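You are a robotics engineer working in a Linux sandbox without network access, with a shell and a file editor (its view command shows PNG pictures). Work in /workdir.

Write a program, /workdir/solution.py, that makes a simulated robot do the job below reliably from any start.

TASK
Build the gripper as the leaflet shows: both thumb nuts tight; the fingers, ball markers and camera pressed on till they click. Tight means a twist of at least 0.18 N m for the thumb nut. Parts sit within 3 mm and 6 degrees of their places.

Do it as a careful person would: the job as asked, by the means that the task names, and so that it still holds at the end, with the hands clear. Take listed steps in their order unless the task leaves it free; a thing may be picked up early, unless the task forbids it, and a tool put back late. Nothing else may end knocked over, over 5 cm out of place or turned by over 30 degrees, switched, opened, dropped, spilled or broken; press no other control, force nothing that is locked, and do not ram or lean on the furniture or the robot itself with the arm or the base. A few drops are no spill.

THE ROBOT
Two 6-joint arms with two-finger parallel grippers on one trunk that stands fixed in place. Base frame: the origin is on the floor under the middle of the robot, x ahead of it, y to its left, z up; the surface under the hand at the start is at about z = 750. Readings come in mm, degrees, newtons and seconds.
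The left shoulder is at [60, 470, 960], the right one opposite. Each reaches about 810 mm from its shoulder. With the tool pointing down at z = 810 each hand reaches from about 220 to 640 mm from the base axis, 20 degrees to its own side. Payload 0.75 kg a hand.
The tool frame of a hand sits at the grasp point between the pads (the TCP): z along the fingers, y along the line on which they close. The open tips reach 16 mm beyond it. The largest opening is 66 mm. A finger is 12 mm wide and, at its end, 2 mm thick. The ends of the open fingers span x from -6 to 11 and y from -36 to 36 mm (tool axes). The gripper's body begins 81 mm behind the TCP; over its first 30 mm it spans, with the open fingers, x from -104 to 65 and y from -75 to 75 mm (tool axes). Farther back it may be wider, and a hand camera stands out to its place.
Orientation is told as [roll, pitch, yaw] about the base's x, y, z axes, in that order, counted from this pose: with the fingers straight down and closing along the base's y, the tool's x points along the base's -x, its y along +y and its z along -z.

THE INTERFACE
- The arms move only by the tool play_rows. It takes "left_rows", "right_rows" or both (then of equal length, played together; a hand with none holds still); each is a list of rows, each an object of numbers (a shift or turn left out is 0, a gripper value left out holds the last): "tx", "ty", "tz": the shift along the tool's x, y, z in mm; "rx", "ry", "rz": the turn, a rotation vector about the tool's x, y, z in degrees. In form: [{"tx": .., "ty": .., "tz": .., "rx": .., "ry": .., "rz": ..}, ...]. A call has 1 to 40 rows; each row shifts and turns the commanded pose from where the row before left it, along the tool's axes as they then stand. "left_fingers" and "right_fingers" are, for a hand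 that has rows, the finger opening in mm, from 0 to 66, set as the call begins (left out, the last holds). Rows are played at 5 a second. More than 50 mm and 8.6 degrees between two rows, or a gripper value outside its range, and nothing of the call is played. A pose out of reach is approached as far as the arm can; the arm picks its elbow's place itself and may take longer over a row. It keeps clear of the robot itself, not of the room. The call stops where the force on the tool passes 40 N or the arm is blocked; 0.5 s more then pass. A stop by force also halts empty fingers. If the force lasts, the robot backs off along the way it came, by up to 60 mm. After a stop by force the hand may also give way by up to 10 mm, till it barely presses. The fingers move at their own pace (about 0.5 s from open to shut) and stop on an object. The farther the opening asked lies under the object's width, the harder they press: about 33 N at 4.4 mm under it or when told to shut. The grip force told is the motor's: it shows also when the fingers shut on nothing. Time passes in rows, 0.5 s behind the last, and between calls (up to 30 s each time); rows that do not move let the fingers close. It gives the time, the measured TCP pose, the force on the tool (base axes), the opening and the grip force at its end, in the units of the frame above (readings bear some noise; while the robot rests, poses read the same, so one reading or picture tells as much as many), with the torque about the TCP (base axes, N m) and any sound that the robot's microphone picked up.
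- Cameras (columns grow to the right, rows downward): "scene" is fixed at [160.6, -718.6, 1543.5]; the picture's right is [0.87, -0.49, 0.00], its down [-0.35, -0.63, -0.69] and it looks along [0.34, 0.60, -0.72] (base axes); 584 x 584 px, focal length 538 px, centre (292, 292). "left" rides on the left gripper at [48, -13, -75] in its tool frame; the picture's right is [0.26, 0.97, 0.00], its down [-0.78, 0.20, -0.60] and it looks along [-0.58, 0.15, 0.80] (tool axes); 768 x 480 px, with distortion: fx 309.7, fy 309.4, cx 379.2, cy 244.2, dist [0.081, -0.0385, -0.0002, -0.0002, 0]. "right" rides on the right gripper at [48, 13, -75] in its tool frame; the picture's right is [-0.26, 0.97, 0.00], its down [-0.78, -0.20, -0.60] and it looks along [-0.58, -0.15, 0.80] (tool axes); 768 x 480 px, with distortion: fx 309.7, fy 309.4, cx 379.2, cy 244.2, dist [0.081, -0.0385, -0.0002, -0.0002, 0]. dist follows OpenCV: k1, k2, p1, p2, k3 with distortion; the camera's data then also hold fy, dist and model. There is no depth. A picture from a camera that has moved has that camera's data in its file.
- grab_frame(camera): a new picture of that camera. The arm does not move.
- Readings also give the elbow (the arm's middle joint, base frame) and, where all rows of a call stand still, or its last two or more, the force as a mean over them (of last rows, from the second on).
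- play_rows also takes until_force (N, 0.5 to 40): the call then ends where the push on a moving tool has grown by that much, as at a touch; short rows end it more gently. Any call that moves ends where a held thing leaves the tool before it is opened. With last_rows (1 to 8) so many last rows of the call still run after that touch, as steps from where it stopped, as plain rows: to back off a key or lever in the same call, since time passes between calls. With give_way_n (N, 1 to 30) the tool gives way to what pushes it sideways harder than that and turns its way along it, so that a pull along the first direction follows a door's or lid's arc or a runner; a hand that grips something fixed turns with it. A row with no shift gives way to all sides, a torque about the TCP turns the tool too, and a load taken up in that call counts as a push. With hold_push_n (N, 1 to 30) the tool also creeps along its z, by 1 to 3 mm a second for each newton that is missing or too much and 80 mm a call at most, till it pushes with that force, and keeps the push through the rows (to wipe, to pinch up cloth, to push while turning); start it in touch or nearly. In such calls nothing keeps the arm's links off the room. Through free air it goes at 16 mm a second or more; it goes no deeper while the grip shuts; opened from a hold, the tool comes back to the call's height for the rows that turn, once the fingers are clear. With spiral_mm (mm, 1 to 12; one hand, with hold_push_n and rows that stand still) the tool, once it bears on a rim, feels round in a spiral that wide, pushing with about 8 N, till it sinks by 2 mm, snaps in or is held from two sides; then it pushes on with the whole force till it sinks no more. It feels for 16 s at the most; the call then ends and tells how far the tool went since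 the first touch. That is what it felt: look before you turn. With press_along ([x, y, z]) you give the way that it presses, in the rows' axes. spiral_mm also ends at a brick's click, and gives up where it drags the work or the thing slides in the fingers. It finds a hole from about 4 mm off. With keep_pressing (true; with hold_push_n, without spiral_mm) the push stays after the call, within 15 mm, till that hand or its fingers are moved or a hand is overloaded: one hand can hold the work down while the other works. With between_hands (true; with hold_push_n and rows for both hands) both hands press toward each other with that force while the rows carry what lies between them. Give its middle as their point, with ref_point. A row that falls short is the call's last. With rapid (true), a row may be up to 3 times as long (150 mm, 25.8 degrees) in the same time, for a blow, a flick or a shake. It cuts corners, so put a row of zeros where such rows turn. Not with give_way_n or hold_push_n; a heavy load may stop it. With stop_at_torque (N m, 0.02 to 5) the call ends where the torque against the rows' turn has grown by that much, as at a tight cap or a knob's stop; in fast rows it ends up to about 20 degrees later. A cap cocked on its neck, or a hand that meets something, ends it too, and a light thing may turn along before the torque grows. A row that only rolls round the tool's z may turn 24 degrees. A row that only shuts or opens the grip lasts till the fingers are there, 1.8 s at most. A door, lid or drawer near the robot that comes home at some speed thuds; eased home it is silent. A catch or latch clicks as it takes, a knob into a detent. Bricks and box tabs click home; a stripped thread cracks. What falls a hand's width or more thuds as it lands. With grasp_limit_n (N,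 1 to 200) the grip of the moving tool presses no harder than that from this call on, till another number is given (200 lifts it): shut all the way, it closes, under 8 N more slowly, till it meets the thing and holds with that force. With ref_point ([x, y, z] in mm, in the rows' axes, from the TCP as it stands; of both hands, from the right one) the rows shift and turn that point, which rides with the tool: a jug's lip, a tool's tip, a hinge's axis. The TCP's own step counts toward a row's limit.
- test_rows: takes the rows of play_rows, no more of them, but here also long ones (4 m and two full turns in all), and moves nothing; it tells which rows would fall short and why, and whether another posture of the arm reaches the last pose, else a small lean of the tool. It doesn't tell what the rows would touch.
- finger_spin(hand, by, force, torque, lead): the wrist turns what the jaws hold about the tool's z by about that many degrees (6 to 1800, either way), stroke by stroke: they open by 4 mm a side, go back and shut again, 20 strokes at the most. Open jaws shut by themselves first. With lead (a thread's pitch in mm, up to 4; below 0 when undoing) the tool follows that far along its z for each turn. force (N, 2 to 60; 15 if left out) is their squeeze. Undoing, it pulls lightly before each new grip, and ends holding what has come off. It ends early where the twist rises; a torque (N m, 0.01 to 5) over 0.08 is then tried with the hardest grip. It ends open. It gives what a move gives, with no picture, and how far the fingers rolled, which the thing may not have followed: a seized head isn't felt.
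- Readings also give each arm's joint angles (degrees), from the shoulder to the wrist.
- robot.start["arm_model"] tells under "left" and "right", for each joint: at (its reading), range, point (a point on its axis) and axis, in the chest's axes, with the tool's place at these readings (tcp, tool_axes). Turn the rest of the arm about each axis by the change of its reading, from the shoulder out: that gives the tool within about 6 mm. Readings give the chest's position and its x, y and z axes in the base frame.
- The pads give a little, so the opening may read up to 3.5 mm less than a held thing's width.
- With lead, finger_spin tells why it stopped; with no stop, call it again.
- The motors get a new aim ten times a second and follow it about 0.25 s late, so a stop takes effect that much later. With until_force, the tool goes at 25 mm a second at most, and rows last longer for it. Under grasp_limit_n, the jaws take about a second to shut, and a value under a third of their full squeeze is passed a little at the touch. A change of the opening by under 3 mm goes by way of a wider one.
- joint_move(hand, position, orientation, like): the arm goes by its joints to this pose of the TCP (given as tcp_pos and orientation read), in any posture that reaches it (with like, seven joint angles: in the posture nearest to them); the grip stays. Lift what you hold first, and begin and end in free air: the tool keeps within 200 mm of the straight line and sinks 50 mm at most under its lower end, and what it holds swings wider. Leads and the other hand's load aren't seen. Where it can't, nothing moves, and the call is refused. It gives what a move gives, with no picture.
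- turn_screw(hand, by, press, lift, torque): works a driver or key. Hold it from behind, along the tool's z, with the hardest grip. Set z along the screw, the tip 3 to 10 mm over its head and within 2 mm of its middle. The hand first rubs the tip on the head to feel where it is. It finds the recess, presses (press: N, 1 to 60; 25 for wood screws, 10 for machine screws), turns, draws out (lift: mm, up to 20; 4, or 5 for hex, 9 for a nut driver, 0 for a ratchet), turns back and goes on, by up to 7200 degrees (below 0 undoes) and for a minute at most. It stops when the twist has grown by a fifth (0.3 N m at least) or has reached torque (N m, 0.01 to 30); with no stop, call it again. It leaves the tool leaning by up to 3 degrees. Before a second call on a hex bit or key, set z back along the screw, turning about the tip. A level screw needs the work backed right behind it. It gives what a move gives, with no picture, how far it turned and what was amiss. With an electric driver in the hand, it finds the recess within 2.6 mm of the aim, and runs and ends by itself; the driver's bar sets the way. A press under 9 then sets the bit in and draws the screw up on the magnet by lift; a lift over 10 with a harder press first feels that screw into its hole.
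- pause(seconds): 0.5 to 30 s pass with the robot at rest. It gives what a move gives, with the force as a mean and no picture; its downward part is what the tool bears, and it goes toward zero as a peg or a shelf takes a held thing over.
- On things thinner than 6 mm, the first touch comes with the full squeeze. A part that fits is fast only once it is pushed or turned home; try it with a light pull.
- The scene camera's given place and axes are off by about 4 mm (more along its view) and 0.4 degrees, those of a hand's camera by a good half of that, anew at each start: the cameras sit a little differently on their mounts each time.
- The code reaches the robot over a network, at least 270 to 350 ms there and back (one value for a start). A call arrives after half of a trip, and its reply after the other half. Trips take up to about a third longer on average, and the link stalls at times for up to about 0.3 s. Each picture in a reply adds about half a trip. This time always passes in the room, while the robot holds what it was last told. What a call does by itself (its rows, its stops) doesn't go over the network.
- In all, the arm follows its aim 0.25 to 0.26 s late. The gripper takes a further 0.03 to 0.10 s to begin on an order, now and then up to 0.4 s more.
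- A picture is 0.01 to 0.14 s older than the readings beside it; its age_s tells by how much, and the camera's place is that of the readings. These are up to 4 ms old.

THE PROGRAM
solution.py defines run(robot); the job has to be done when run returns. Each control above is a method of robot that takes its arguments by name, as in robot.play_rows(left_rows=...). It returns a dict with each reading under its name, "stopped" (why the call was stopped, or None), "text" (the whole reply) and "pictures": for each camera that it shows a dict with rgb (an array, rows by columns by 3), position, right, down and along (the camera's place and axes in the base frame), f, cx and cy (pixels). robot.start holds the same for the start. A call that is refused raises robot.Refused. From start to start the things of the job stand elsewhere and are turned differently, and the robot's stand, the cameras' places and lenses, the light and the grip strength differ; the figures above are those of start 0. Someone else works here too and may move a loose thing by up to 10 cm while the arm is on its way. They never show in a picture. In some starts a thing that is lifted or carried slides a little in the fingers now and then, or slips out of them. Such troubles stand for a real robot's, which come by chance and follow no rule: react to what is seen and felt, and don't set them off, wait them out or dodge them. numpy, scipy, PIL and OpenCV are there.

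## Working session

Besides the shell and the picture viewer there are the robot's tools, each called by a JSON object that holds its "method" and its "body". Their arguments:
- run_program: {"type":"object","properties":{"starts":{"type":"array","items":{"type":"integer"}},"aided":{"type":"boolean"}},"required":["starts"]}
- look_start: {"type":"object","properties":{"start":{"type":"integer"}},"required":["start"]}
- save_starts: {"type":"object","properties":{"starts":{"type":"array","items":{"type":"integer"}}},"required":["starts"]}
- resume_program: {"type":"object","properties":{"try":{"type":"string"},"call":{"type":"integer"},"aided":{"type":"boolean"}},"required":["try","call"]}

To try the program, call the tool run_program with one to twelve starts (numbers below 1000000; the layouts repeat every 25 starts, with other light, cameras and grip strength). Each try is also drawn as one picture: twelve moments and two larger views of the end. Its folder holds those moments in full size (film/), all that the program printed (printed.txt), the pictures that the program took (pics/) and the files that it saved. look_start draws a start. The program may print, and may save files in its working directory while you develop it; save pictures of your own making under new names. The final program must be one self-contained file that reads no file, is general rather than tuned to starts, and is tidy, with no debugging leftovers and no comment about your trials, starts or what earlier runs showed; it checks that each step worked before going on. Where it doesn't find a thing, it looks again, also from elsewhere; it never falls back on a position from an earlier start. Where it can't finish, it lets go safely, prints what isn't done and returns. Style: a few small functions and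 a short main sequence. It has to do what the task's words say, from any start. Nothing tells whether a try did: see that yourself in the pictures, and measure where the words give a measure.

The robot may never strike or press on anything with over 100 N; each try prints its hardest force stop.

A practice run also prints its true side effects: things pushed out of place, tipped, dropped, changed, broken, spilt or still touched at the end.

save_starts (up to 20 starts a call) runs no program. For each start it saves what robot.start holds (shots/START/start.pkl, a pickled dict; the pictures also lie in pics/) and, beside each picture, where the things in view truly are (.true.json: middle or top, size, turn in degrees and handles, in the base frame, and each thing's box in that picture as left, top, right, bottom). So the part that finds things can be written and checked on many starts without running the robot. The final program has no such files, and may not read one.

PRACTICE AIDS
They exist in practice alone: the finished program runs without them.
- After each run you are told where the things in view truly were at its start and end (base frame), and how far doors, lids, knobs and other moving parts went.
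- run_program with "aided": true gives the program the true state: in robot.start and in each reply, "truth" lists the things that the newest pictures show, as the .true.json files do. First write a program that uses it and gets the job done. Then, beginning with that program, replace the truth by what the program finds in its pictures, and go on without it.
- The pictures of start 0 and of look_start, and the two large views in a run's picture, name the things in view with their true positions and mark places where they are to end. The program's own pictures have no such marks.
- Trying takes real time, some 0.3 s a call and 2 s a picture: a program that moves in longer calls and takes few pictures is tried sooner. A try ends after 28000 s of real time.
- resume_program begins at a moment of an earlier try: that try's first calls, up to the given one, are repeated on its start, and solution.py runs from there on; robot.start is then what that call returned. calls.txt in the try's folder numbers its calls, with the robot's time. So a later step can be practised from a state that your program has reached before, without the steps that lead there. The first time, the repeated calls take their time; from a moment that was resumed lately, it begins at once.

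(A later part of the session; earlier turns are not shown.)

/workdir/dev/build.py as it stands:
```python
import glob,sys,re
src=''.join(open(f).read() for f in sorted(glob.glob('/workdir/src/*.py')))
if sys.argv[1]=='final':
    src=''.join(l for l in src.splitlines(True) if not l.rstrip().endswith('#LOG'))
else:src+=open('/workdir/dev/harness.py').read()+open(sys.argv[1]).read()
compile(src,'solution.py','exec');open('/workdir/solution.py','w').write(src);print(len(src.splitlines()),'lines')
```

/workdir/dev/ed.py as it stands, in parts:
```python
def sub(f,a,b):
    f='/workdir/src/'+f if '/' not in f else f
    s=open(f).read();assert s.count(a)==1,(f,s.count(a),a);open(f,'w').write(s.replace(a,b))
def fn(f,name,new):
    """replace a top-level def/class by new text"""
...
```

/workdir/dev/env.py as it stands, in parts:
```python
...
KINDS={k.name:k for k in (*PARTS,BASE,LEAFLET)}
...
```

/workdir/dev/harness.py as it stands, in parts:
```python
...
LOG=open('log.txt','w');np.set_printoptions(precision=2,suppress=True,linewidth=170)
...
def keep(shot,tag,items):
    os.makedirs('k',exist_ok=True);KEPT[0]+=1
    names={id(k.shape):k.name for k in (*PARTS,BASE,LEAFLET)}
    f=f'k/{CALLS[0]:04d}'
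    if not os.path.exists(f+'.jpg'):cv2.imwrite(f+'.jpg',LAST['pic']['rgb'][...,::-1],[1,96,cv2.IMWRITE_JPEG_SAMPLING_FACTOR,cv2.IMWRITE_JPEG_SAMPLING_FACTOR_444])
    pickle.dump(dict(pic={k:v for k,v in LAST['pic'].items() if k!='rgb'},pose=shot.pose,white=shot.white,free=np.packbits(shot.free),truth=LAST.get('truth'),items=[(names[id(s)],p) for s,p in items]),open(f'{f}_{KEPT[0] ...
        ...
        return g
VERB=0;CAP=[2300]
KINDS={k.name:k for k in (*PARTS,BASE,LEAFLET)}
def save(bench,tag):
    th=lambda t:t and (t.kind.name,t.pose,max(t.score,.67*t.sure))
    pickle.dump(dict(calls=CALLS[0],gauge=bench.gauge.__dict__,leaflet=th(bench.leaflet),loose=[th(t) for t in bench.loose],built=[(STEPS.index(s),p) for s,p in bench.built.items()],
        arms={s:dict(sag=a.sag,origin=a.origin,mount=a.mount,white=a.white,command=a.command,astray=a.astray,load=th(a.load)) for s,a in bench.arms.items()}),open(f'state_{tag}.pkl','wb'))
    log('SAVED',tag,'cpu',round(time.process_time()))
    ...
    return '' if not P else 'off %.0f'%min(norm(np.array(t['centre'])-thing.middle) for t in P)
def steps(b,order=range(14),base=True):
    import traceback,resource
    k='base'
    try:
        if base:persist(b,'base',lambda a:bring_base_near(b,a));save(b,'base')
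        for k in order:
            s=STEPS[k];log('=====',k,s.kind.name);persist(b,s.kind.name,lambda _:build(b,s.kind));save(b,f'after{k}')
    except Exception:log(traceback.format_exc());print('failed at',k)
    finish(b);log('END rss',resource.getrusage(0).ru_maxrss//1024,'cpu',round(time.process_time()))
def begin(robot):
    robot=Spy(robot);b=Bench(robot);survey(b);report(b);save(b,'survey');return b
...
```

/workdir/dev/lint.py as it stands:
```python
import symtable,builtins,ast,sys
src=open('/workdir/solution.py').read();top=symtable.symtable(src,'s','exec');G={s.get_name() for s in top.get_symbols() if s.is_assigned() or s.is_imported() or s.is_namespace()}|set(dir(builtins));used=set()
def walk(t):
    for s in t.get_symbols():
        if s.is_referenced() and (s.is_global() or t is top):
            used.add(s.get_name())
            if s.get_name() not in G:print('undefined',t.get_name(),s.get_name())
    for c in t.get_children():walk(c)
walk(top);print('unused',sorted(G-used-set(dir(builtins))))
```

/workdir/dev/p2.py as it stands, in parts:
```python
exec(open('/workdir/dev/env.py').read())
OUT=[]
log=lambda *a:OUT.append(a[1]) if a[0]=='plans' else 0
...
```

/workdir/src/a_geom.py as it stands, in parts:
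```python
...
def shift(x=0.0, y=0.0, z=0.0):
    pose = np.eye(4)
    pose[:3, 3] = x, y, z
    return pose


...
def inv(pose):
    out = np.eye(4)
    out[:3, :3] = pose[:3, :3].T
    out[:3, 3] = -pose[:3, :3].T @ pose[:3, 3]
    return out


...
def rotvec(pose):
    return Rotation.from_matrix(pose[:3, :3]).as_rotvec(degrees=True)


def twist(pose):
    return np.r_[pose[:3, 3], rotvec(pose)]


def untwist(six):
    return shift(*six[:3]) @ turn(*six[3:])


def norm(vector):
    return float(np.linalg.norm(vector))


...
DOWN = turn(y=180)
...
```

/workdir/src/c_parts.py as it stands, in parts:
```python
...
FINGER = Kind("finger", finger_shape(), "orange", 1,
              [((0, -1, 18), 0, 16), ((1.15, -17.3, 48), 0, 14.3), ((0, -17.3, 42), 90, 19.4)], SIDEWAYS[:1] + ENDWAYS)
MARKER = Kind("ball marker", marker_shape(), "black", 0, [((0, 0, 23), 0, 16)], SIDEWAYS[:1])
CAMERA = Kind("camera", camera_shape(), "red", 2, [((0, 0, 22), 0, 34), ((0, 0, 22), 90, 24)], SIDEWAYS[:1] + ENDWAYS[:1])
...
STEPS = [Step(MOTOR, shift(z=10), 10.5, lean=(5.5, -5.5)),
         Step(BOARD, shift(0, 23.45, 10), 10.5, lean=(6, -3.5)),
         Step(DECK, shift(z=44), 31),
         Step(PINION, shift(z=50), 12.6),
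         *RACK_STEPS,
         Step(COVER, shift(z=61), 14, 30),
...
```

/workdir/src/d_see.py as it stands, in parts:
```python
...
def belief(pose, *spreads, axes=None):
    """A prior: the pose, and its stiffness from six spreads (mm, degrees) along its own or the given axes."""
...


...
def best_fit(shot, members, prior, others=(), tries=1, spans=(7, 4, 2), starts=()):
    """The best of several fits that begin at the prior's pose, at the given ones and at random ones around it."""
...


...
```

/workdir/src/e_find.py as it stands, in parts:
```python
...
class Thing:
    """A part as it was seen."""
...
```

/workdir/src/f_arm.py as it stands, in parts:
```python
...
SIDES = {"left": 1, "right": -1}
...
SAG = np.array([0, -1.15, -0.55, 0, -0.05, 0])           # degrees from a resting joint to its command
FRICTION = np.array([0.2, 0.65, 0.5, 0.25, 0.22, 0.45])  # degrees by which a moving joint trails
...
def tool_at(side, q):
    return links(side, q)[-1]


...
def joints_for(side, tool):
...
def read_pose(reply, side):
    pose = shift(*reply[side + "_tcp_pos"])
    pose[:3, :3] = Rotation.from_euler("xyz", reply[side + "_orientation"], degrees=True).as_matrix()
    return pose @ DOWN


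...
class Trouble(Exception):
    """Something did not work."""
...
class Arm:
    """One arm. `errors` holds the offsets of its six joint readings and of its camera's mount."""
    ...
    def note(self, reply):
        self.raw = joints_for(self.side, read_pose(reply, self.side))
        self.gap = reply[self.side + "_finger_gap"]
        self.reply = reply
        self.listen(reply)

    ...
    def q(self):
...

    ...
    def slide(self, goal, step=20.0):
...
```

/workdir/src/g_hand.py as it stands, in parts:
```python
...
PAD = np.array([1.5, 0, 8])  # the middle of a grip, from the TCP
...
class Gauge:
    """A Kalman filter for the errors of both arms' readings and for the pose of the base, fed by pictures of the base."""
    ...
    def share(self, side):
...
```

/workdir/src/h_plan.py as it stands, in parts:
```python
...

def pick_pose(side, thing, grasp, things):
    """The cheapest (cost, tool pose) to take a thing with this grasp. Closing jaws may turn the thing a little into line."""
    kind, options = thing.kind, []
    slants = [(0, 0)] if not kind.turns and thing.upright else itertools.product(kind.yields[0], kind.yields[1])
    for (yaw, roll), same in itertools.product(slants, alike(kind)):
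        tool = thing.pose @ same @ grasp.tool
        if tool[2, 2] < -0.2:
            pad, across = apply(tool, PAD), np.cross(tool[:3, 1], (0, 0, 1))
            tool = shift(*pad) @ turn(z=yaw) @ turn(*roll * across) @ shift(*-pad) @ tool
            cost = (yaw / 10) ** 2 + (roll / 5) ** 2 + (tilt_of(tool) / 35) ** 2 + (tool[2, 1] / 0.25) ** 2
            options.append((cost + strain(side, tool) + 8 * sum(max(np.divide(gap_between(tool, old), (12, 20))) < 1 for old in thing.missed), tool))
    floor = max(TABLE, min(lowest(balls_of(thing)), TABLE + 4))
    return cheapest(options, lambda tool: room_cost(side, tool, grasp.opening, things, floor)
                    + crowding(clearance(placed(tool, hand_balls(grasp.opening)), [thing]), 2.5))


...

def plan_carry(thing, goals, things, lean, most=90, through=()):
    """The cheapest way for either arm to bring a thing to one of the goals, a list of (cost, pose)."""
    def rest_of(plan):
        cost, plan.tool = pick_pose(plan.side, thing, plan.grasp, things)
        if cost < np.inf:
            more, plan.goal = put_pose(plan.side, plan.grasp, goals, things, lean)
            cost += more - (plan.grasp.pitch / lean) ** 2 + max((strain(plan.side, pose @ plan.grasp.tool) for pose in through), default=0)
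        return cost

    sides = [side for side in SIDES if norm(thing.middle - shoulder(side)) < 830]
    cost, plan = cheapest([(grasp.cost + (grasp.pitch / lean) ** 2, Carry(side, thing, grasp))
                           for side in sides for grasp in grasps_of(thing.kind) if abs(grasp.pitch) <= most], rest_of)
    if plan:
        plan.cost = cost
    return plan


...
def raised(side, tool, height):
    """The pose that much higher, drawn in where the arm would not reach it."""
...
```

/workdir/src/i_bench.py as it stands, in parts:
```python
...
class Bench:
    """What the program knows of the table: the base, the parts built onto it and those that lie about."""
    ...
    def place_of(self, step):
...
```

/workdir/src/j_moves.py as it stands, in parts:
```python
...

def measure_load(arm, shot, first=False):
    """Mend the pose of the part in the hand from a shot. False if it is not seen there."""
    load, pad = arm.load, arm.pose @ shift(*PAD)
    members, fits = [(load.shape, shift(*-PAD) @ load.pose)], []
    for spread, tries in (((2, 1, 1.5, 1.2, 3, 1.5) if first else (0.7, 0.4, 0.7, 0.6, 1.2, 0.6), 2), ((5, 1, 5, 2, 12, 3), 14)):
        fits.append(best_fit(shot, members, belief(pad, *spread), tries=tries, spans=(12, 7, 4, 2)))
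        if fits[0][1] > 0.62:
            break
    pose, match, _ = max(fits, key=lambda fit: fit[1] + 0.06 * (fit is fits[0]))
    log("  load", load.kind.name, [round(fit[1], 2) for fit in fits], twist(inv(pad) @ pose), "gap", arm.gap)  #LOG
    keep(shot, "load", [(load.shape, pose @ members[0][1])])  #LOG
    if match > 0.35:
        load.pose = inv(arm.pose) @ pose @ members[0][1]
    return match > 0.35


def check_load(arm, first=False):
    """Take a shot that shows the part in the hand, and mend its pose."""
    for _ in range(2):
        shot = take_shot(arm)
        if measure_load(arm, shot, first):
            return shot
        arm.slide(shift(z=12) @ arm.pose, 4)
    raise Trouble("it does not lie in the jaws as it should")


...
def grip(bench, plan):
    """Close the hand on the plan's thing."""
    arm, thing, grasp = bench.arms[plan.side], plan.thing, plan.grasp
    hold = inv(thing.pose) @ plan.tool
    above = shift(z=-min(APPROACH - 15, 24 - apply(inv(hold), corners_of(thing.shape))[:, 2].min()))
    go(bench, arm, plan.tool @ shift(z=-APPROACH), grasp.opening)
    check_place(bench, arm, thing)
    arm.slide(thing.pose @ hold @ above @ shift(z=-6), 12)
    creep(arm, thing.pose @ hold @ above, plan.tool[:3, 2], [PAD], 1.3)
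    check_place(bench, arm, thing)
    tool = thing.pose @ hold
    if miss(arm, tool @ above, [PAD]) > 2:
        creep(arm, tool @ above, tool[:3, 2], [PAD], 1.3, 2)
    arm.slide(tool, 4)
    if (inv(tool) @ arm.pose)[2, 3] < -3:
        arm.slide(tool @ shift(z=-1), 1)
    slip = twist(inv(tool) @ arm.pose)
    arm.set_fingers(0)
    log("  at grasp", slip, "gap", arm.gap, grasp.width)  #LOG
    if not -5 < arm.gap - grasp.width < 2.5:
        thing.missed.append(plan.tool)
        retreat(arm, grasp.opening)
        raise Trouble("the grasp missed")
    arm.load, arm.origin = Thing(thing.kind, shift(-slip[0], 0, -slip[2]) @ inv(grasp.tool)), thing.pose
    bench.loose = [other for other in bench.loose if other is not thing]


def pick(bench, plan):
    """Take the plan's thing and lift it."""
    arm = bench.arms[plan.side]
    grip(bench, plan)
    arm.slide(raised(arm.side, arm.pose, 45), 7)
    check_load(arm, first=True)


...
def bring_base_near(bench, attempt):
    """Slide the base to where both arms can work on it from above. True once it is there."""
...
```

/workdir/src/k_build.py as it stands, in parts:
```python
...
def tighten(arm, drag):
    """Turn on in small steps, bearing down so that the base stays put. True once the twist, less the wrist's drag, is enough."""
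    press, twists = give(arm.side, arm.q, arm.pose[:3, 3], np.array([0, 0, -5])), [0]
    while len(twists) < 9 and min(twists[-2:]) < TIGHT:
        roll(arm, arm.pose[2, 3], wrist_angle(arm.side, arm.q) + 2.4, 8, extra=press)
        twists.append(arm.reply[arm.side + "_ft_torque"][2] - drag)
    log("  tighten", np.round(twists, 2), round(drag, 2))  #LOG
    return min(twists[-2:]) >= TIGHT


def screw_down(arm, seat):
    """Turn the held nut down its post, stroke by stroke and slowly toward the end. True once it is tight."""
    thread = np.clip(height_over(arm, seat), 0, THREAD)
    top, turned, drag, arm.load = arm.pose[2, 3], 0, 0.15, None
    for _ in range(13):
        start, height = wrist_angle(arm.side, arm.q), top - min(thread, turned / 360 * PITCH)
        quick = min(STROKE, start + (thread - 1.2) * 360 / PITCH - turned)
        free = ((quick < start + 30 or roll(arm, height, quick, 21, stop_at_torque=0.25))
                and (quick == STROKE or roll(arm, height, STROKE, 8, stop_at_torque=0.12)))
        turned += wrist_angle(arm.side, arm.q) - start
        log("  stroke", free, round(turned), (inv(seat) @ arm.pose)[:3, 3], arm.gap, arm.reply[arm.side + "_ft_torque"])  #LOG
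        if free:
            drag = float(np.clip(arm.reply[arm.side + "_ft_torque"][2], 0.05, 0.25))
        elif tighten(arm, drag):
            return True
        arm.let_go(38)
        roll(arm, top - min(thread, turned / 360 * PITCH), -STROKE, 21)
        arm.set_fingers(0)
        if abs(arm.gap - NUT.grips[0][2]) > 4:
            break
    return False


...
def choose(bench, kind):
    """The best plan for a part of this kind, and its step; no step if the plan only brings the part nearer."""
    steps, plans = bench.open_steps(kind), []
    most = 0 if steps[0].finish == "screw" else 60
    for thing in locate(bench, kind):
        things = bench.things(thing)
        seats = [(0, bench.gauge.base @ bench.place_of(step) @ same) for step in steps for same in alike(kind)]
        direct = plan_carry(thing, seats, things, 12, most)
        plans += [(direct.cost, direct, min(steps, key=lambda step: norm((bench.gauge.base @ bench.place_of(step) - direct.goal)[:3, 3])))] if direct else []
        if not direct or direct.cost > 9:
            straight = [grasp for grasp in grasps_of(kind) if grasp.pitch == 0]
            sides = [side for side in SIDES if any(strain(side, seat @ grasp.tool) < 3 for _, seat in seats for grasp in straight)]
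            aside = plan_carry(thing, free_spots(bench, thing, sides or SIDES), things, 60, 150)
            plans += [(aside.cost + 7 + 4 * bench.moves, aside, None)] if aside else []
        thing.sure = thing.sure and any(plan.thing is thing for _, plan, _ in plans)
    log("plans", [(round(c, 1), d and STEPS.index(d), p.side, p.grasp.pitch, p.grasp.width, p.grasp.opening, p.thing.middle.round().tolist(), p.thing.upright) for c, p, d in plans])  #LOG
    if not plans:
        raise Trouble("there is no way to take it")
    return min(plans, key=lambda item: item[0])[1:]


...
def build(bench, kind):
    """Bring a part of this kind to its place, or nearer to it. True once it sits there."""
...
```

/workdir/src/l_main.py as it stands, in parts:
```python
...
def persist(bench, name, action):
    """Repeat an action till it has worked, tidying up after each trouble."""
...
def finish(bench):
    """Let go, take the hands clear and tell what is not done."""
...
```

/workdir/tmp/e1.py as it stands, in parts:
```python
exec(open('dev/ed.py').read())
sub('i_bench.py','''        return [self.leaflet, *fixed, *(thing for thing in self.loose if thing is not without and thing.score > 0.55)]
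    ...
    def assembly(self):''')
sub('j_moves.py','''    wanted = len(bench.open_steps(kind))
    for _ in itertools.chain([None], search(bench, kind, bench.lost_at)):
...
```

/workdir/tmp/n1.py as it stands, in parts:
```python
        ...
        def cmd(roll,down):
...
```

View /workdir/runs/023_start21/pics/000_scene.png

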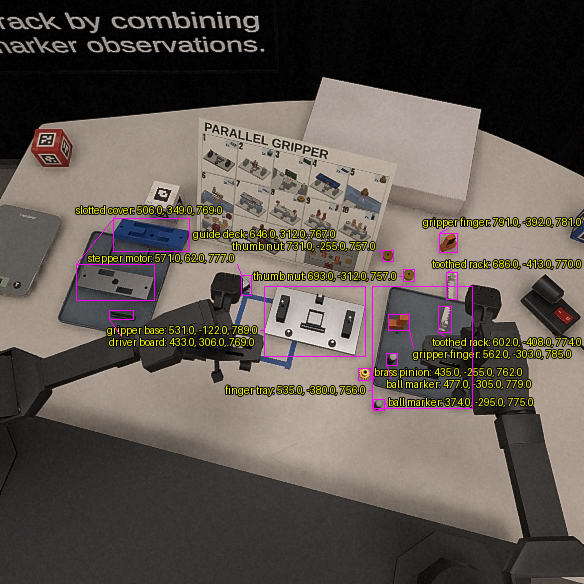

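```bash
cd /workdir; cat > tmp/e2.py <<'E'
exec(open('dev/ed.py').read())
sub('h_plan.py','''def pick_pose(side, thing, grasp, things):''','''def pick_pose(side, thing, grasp, things, rough):''')
sub('h_plan.py','''itertools.product(kind.yields[0], kind.yields[1])''','''itertools.product(kind.yields[0], kind.yields[1] + (-18, 18, -25, 25) * rough)''')
sub('h_plan.py','''def plan_carry(thing, goals, things, lean, most=90, through=()):
    """The cheapest way for either arm to bring a thing to one of the goals, a list of (cost, pose)."""''','''def plan_carry(thing, goals, things, lean, most, through=(), rough=False):
    """The cheapest way for either arm to bring a thing to one of the goals, a list of (cost, pose).

    The hand is pitched by `most` degrees at the most. If it is `rough`, the thing may end askew in the jaws.
    """''')
sub('h_plan.py','''pick_pose(plan.side, thing, plan.grasp, things)''','''pick_pose(plan.side, thing, plan.grasp, things, rough)''')
sub('k_build.py','''things, 60, 150)''','''things, 60, 150, rough=True)''')
fn('j_moves.py','measure_load','''
def measure_load(arm, shot, lying=None):
    """Mend the pose of the part in the hand from a shot. False if it is not seen there.

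    A part that was just taken is less well known, and may still be turned as it was `lying` (tool axes).
    """
    load, pad, fits = arm.load, arm.pose @ shift(*PAD), []
    guesses = [(load.pose, (0.7, 0.4, 0.7, 0.6, 1.2, 0.6) if lying is None else (2, 1, 1.5, 1.2, 3, 1.5), 2), (load.pose, (5, 1, 5, 2, 12, 3), 14)]
    if lying is not None and abs(rotvec(lying @ inv(load.pose))[0]) > 6:
        guesses.append((lying, (3, 2, 3, 5, 4, 2), 8))
    for guess, spread, tries in guesses:
        pose, match, _ = best_fit(shot, [(load.shape, shift(*-PAD) @ guess)], belief(pad, *spread), tries=tries, spans=(12, 7, 4, 2))
        fits.append((match, pose @ shift(*-PAD) @ guess))
        if fits[0][0] > 0.62:
            break
    match, pose = max(fits, key=lambda fit: fit[0] + 0.06 * (fit is fits[0]))
    log("  load", load.kind.name, [round(fit[0], 2) for fit in fits], twist(inv(pad) @ pose @ inv(load.pose) @ shift(*PAD)), "gap", arm.gap)  #LOG
    keep(shot, "load", [(load.shape, pose)])  #LOG
    if match > 0.35:
        load.pose = inv(arm.pose) @ pose
    return match > 0.35
''')
sub('j_moves.py','''def check_load(arm, first=False):''','''def check_load(arm, lying=None):''')
sub('j_moves.py','''if measure_load(arm, shot, first):''','''if measure_load(arm, shot, lying):''')
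sub('j_moves.py','''    arm.slide(raised(arm.side, arm.pose, 45), 7)
    check_load(arm, first=True)''','''    lying = inv(arm.pose) @ arm.origin
    arm.slide(raised(arm.side, arm.pose, 45), 7)
    check_load(arm, lying)''')
E
python tmp/e2.py
sed -i 's/^locate=.*/locate=lambda b,k:b.likeliest(k)/' dev/p2.py
(timeout 500 python dev/p2.py runs/017_start21/state_survey.pkl runs/017_start15/state_survey.pkl &  timeout 500 python dev/p2.py runs/017_start19/state_survey.pkl runs/017_start49/state_survey.pkl; wait)
echo 'def run(robot): steps(begin(robot))' > tmp/full.py; python dev/build.py tmp/full.py; python dev/lint.py
```

```text
runs/017_start19/state_survey.pkl ('left', 0, np.float64(1.0)) [279. -37.  90.]: motor l0/2 |  board l0/2 | deck l0/1 | pinion r0/0 | rack r-10/5 | rack r20/7 | cover l0/2 | mb nut r0/2 | mb nut r0/2 | finger r0/0 | finger r0/0 | marker r-10/3 | marker r-10/7 | camera r-20/3 | 
runs/017_start21/state_survey.pkl ('right', -10, np.float64(1.2)) [280. -37.  90.]: motor l-20/7 |  board l0/2 | deck l10/28>320,245 l0/0 | pinion r0/0 | rack r0/2 | rack r-20/7 | cover l0/2 | mb nut r-20/3>295,-245 r0/2 | mb nut r-40/4>420,-140 r0/2 | finger r0/0 | finger r50/8>270,-245 r0/0 | marker r-10/3 | marker r-10/7 | camera r-20/3 | 
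runs/017_start15/state_survey.pkl ('right', 0, np.float64(1.0)) [278. -38. -90.]: motor l0/2 |  board l0/2 | deck l-30/8 | pinion r0/0 | rack r0/2 | rack l50/7>320,245 l0/3 | cover l0/2 | mb nut r-20/2>320,-245 r0/2 | mb nut r-30/3>320,-245 r0/2 | finger r0/0 | finger r-60/15>320,-245 r0/0 | marker r-10/2 | marker r-20/4 | camera r-10/4 | 
2113 lines
unused ['START', 'mark', 'restore', 'run']
Traceback (most recent call last):
  File "/workdir/dev/p2.py", line 11, in <module>
    b=B(r);base=Thing(BASE,b.gauge.base);t0=time.time()
  File "/workdir/dev/p2.py", line 7, in __init__
    d=pickle.load(open(path,'rb'));s.gauge=Gauge();s.gauge.__dict__.update(d['gauge']);th=lambda t:t and Thing(KINDS[t[0]],t[1],t[2])
                  ~~~~^^^^^^^^^^^
FileNotFoundError: [Errno 2] No such file or directory: 'runs/017_start49/state_survey.pkl'
```

```bash
cd /workdir; cat > dev/dry.py <<'E'
# kinematic dry run: no pictures, ideal world
exec(open('/workdir/dev/env.py').read())
V=int(os.environ.get('V',0));T=[0]
log=lambda *a:print(f'{T[0]:.0f}',*a) if V or a[0] in('TROUBLE',) else 0
truth_of=error_of=lambda *a:''
class Fake:
    class Refused(Exception):pass
    def __init__(s,d):
        s.cmd={k:np.array(v['command']) for k,v in d['arms'].items()};s.gap={k:66. for k in SIDES};s.b=None;s.turned=0;s.start=s.reply()
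    def reply(s,stopped=None,text=''):
        r=dict(stopped=stopped,text=text)
        for k in SIDES:
            P=tool_at(k,s.cmd[k]-SAG);r[k+'_tcp_pos']=P[:3,3];r[k+'_orientation']=Rotation.from_matrix((P@DOWN)[:3,:3]).as_euler('xyz',degrees=True)
            r[k+'_finger_gap']=s.gap[k];r[k+'_force']=[0,0,0];r[k+'_ft_torque']=[0,0,0.5 if s.turned>2160 else 0.1]
        return r
    def play_rows(s,**o):
        k='left' if 'left_rows' in o else 'right';rows=o[k+'_rows'];assert 0<len(rows)<=40;P=tool_at(k,s.cmd[k]);stop=None;text=''
        if k+'_fingers' in o:s.gap[k]=o[k+'_fingers'] or s.width
        for r in rows:
            t=[r[n] for n in('tx','ty','tz','rx','ry','rz')];assert norm(t[:3])<50 and (norm(t[3:])<8.6 or norm(t[:5])==0 and abs(t[5])<=24),t
            P=P@untwist(t);T[0]+=.2
            if 'stop_at_torque' in o:
                s.turned+=t[5]
                if s.turned>2160:stop='torque';break
        T[0]+=1;s.cmd[k]=joints_for(k,P);a=s.b.arms[k]
        if a.load is not None and a.load.kind in(FINGER,MARKER,CAMERA) and s.step is not None:
            if norm((inv(s.b.gauge.base@s.b.place_of(s.step))@tool_at(k,s.cmd[k]-SAG+a.errors[:6])@a.load.pose)[:3,3])<2:text='heard: snap'
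        return s.reply(stop,text)
    def joint_move(s,hand,position,orientation,like):s.cmd[hand]=np.delete(like,2);T[0]+=3;return s.reply()
def take_shot(arm):T[0]+=.6;return 1
measure_load=lambda *a,**k:True
measure_base=lambda b,*a,**k:b.gauge.base
settle_base=lambda *a:True
def refit(b,s,t):t.sure=True;return True
fit_in_place=lambda *a:(.9,np.eye(4))
notice=lambda *a:0
in_sight=lambda *a:True
_grip=grip
def grip(b,p):b.robot.width=p.grasp.width;b.robot.turned=0;_grip(b,p)
_choose=choose
def choose(b,k):p,s=_choose(b,k);b.robot.step=s;return p,s
for path in sys.argv[1:]:
    d=pickle.load(open(path,'rb'));R=Fake(d);R.step=None;b=R.b=Bench.__new__(Bench);b.robot=R;b.gauge=Gauge();b.gauge.__dict__.update(d['gauge']);th=lambda t:t and Thing(KINDS[t[0]],t[1],t[2])
    b.leaflet=th(d['leaflet']);b.loose=[th(t) for t in d['loose']];b.built={};b.lost_at=None;b.moves=0;b.base_lost=False;b.arms={};T[0]=0
    for s,v in d['arms'].items():
        a=Arm.__new__(Arm);a.robot,a.side,a.errors=R,s,b.gauge.errors[b.gauge.share(s)];a.clicked=False;a.origin=None;a.__dict__.update(v);a.sag=SAG;a.note(R.start);b.arms[s]=a
    try:
        persist(b,'base',lambda a:bring_base_near(b,a));print(round(T[0]),end=' ')
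        for s in STEPS:persist(b,s.kind.name,lambda _:build(b,s.kind));print(s.kind.name,round(T[0]),end=' | ',flush=True)
    except Trouble as e:print(e)
    finish(b);print('cpu',time.process_time())
E
timeout 550 python dev/dry.py runs/017_start0/state_survey.pkl > tmp/d0.txt 2>&1 & timeout 550 python dev/dry.py runs/017_start21/state_survey.pkl 2>&1 | tail -30; wait; tail -30 tmp/d0.txt
```

```text
41 The motor: it does not go in.
204 TROUBLE motor it does not go in
The motor: it does not go in.
370 TROUBLE motor it does not go in
The motor: it does not go in.
536 TROUBLE motor it does not go in
The motor: it does not go in.
703 TROUBLE motor it does not go in
The motor: it does not go in.
869 TROUBLE motor it does not go in
The motor: it does not go in.
1036 TROUBLE motor it does not go in
The motor: it does not go in.
1202 TROUBLE motor it does not go in
The motor: it does not go in.
1368 TROUBLE motor it does not go in
The motor: it does not go in.
1535 TROUBLE motor it does not go in
The motor: it does not go in.
1701 TROUBLE motor it does not go in
The motor: it does not go in.
1868 TROUBLE motor it does not go in
The motor: it does not go in.
2034 TROUBLE motor it does not go in
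gave up on the motor
Not done: motor, driver board, deck, pinion, rack, rack, cover, thumb nut, thumb nut, finger, finger, ball marker, ball marker, camera.
cpu 9.276321097
39 The motor: it does not go in.
194 TROUBLE motor it does not go in
The motor: it does not go in.
369 TROUBLE motor it does not go in
The motor: it does not go in.
545 TROUBLE motor it does not go in
The motor: it does not go in.
721 TROUBLE motor it does not go in
The motor: it does not go in.
896 TROUBLE motor it does not go in
The motor: it does not go in.
1072 TROUBLE motor it does not go in
The motor: it does not go in.
1247 TROUBLE motor it does not go in
The motor: it does not go in.
1423 TROUBLE motor it does not go in
The motor: it does not go in.
1599 TROUBLE motor it does not go in
The motor: it does not go in.
1774 TROUBLE motor it does not go in
The motor: it does not go in.
1950 TROUBLE motor it does not go in
The motor: it does not go in.
2125 TROUBLE motor it does not go in
gave up on the motor
Not done: motor, driver board, deck, pinion, rack, rack, cover, thumb nut, thumb nut, finger, finger, ball marker, ball marker, camera.
cpu 6.272318227
```

```bash
cd /workdir; python - <<'E'
s=open('dev/dry.py').read()
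s=s.replace("s.gap={k:66. for k in SIDES};","s.q={k:v-SAG for k,v in s.cmd.items()};s.gap={k:66. for k in SIDES};")
s=s.replace("P=tool_at(k,s.cmd[k]-SAG);r[","P=tool_at(k,s.q[k]);r[")
s=s.replace("P=P@untwist(t);T[0]+=.2","P=P@untwist(t);T[0]+=.2;c=joints_for(k,P)-SAG;s.q[k]=np.clip(s.q[k],c-FRICTION,c+FRICTION)")
s=s.replace("tool_at(k,s.cmd[k]-SAG+a.errors[:6])","tool_at(k,s.q[k]+a.errors[:6])")
s=s.replace("s.cmd[hand]=np.delete(like,2);","s.cmd[hand]=np.delete(like,2);s.q[hand]=s.cmd[hand]-SAG;")
open('dev/dry.py','w').write(s)
E
timeout 550 python dev/dry.py runs/017_start0/state_survey.pkl > tmp/d0.txt 2>&1 & timeout 550 python dev/dry.py runs/017_start21/state_survey.pkl 2>&1 | tail -30; wait; tail -30 tmp/d0.txt
```

```text
38 motor 86 | driver board 126 | deck 212 | pinion 257 | rack 305 | rack 346 | cover 400 | thumb nut 584 | thumb nut 770 | finger 819 | finger 907 | ball marker 947 | ball marker 988 | camera 1034 | The gripper is built.
cpu 17.762498022
37 motor 78 | driver board 122 | deck 177 | pinion 266 | rack 306 | rack 342 | cover 409 | thumb nut 556 | thumb nut 701 | finger 749 | finger 799 | ball marker 884 | ball marker 971 | camera 1014 | The gripper is built.
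cpu 17.901166164
```

```bash
cd /workdir; python - <<'E'
s=open('dev/harness.py').read()
a=s.index('def steps(');b=s.index('def begin(')
s=s[:a]+'''def guarded(f,most=7):
    import traceback
    def g(attempt):
        if attempt>=most:raise KeyError('skip')
        try:return f(attempt)
        except (Trouble,TimeoutError):raise
        except Exception as e:
            if 'Refused' in type(e).__name__:raise
            log(traceback.format_exc());raise Trouble('EXCEPTION')
    return g
def steps(b,order=range(14),base=True):
    import traceback,resource
    k='base'
    try:
        if base:persist(b,'base',guarded(lambda a:bring_base_near(b,a)));save(b,'base')
        for k in order:
            s=STEPS[k];log('=====',k,s.kind.name,'wall',round(time.time()-WALL))
            try:persist(b,s.kind.name,guarded(lambda _:build(b,s.kind)))
            except KeyError:log('SKIPPED',k);print('skipped',k)
            save(b,f'after{k}')
    except Exception:log(traceback.format_exc());print('failed at',k)
    finish(b);log('END rss',resource.getrusage(0).ru_maxrss//1024,'cpu',round(time.process_time()),'wall',round(time.time()-WALL))
WALL=time.time()
'''+s[b:]
s=s.replace('CAP=[2300]','CAP=[1900]')
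open('dev/harness.py','w').write(s)
E
python dev/build.py tmp/full.py; python dev/lint.py
```

```text
2127 lines
unused ['START', 'mark', 'restore', 'run']
```

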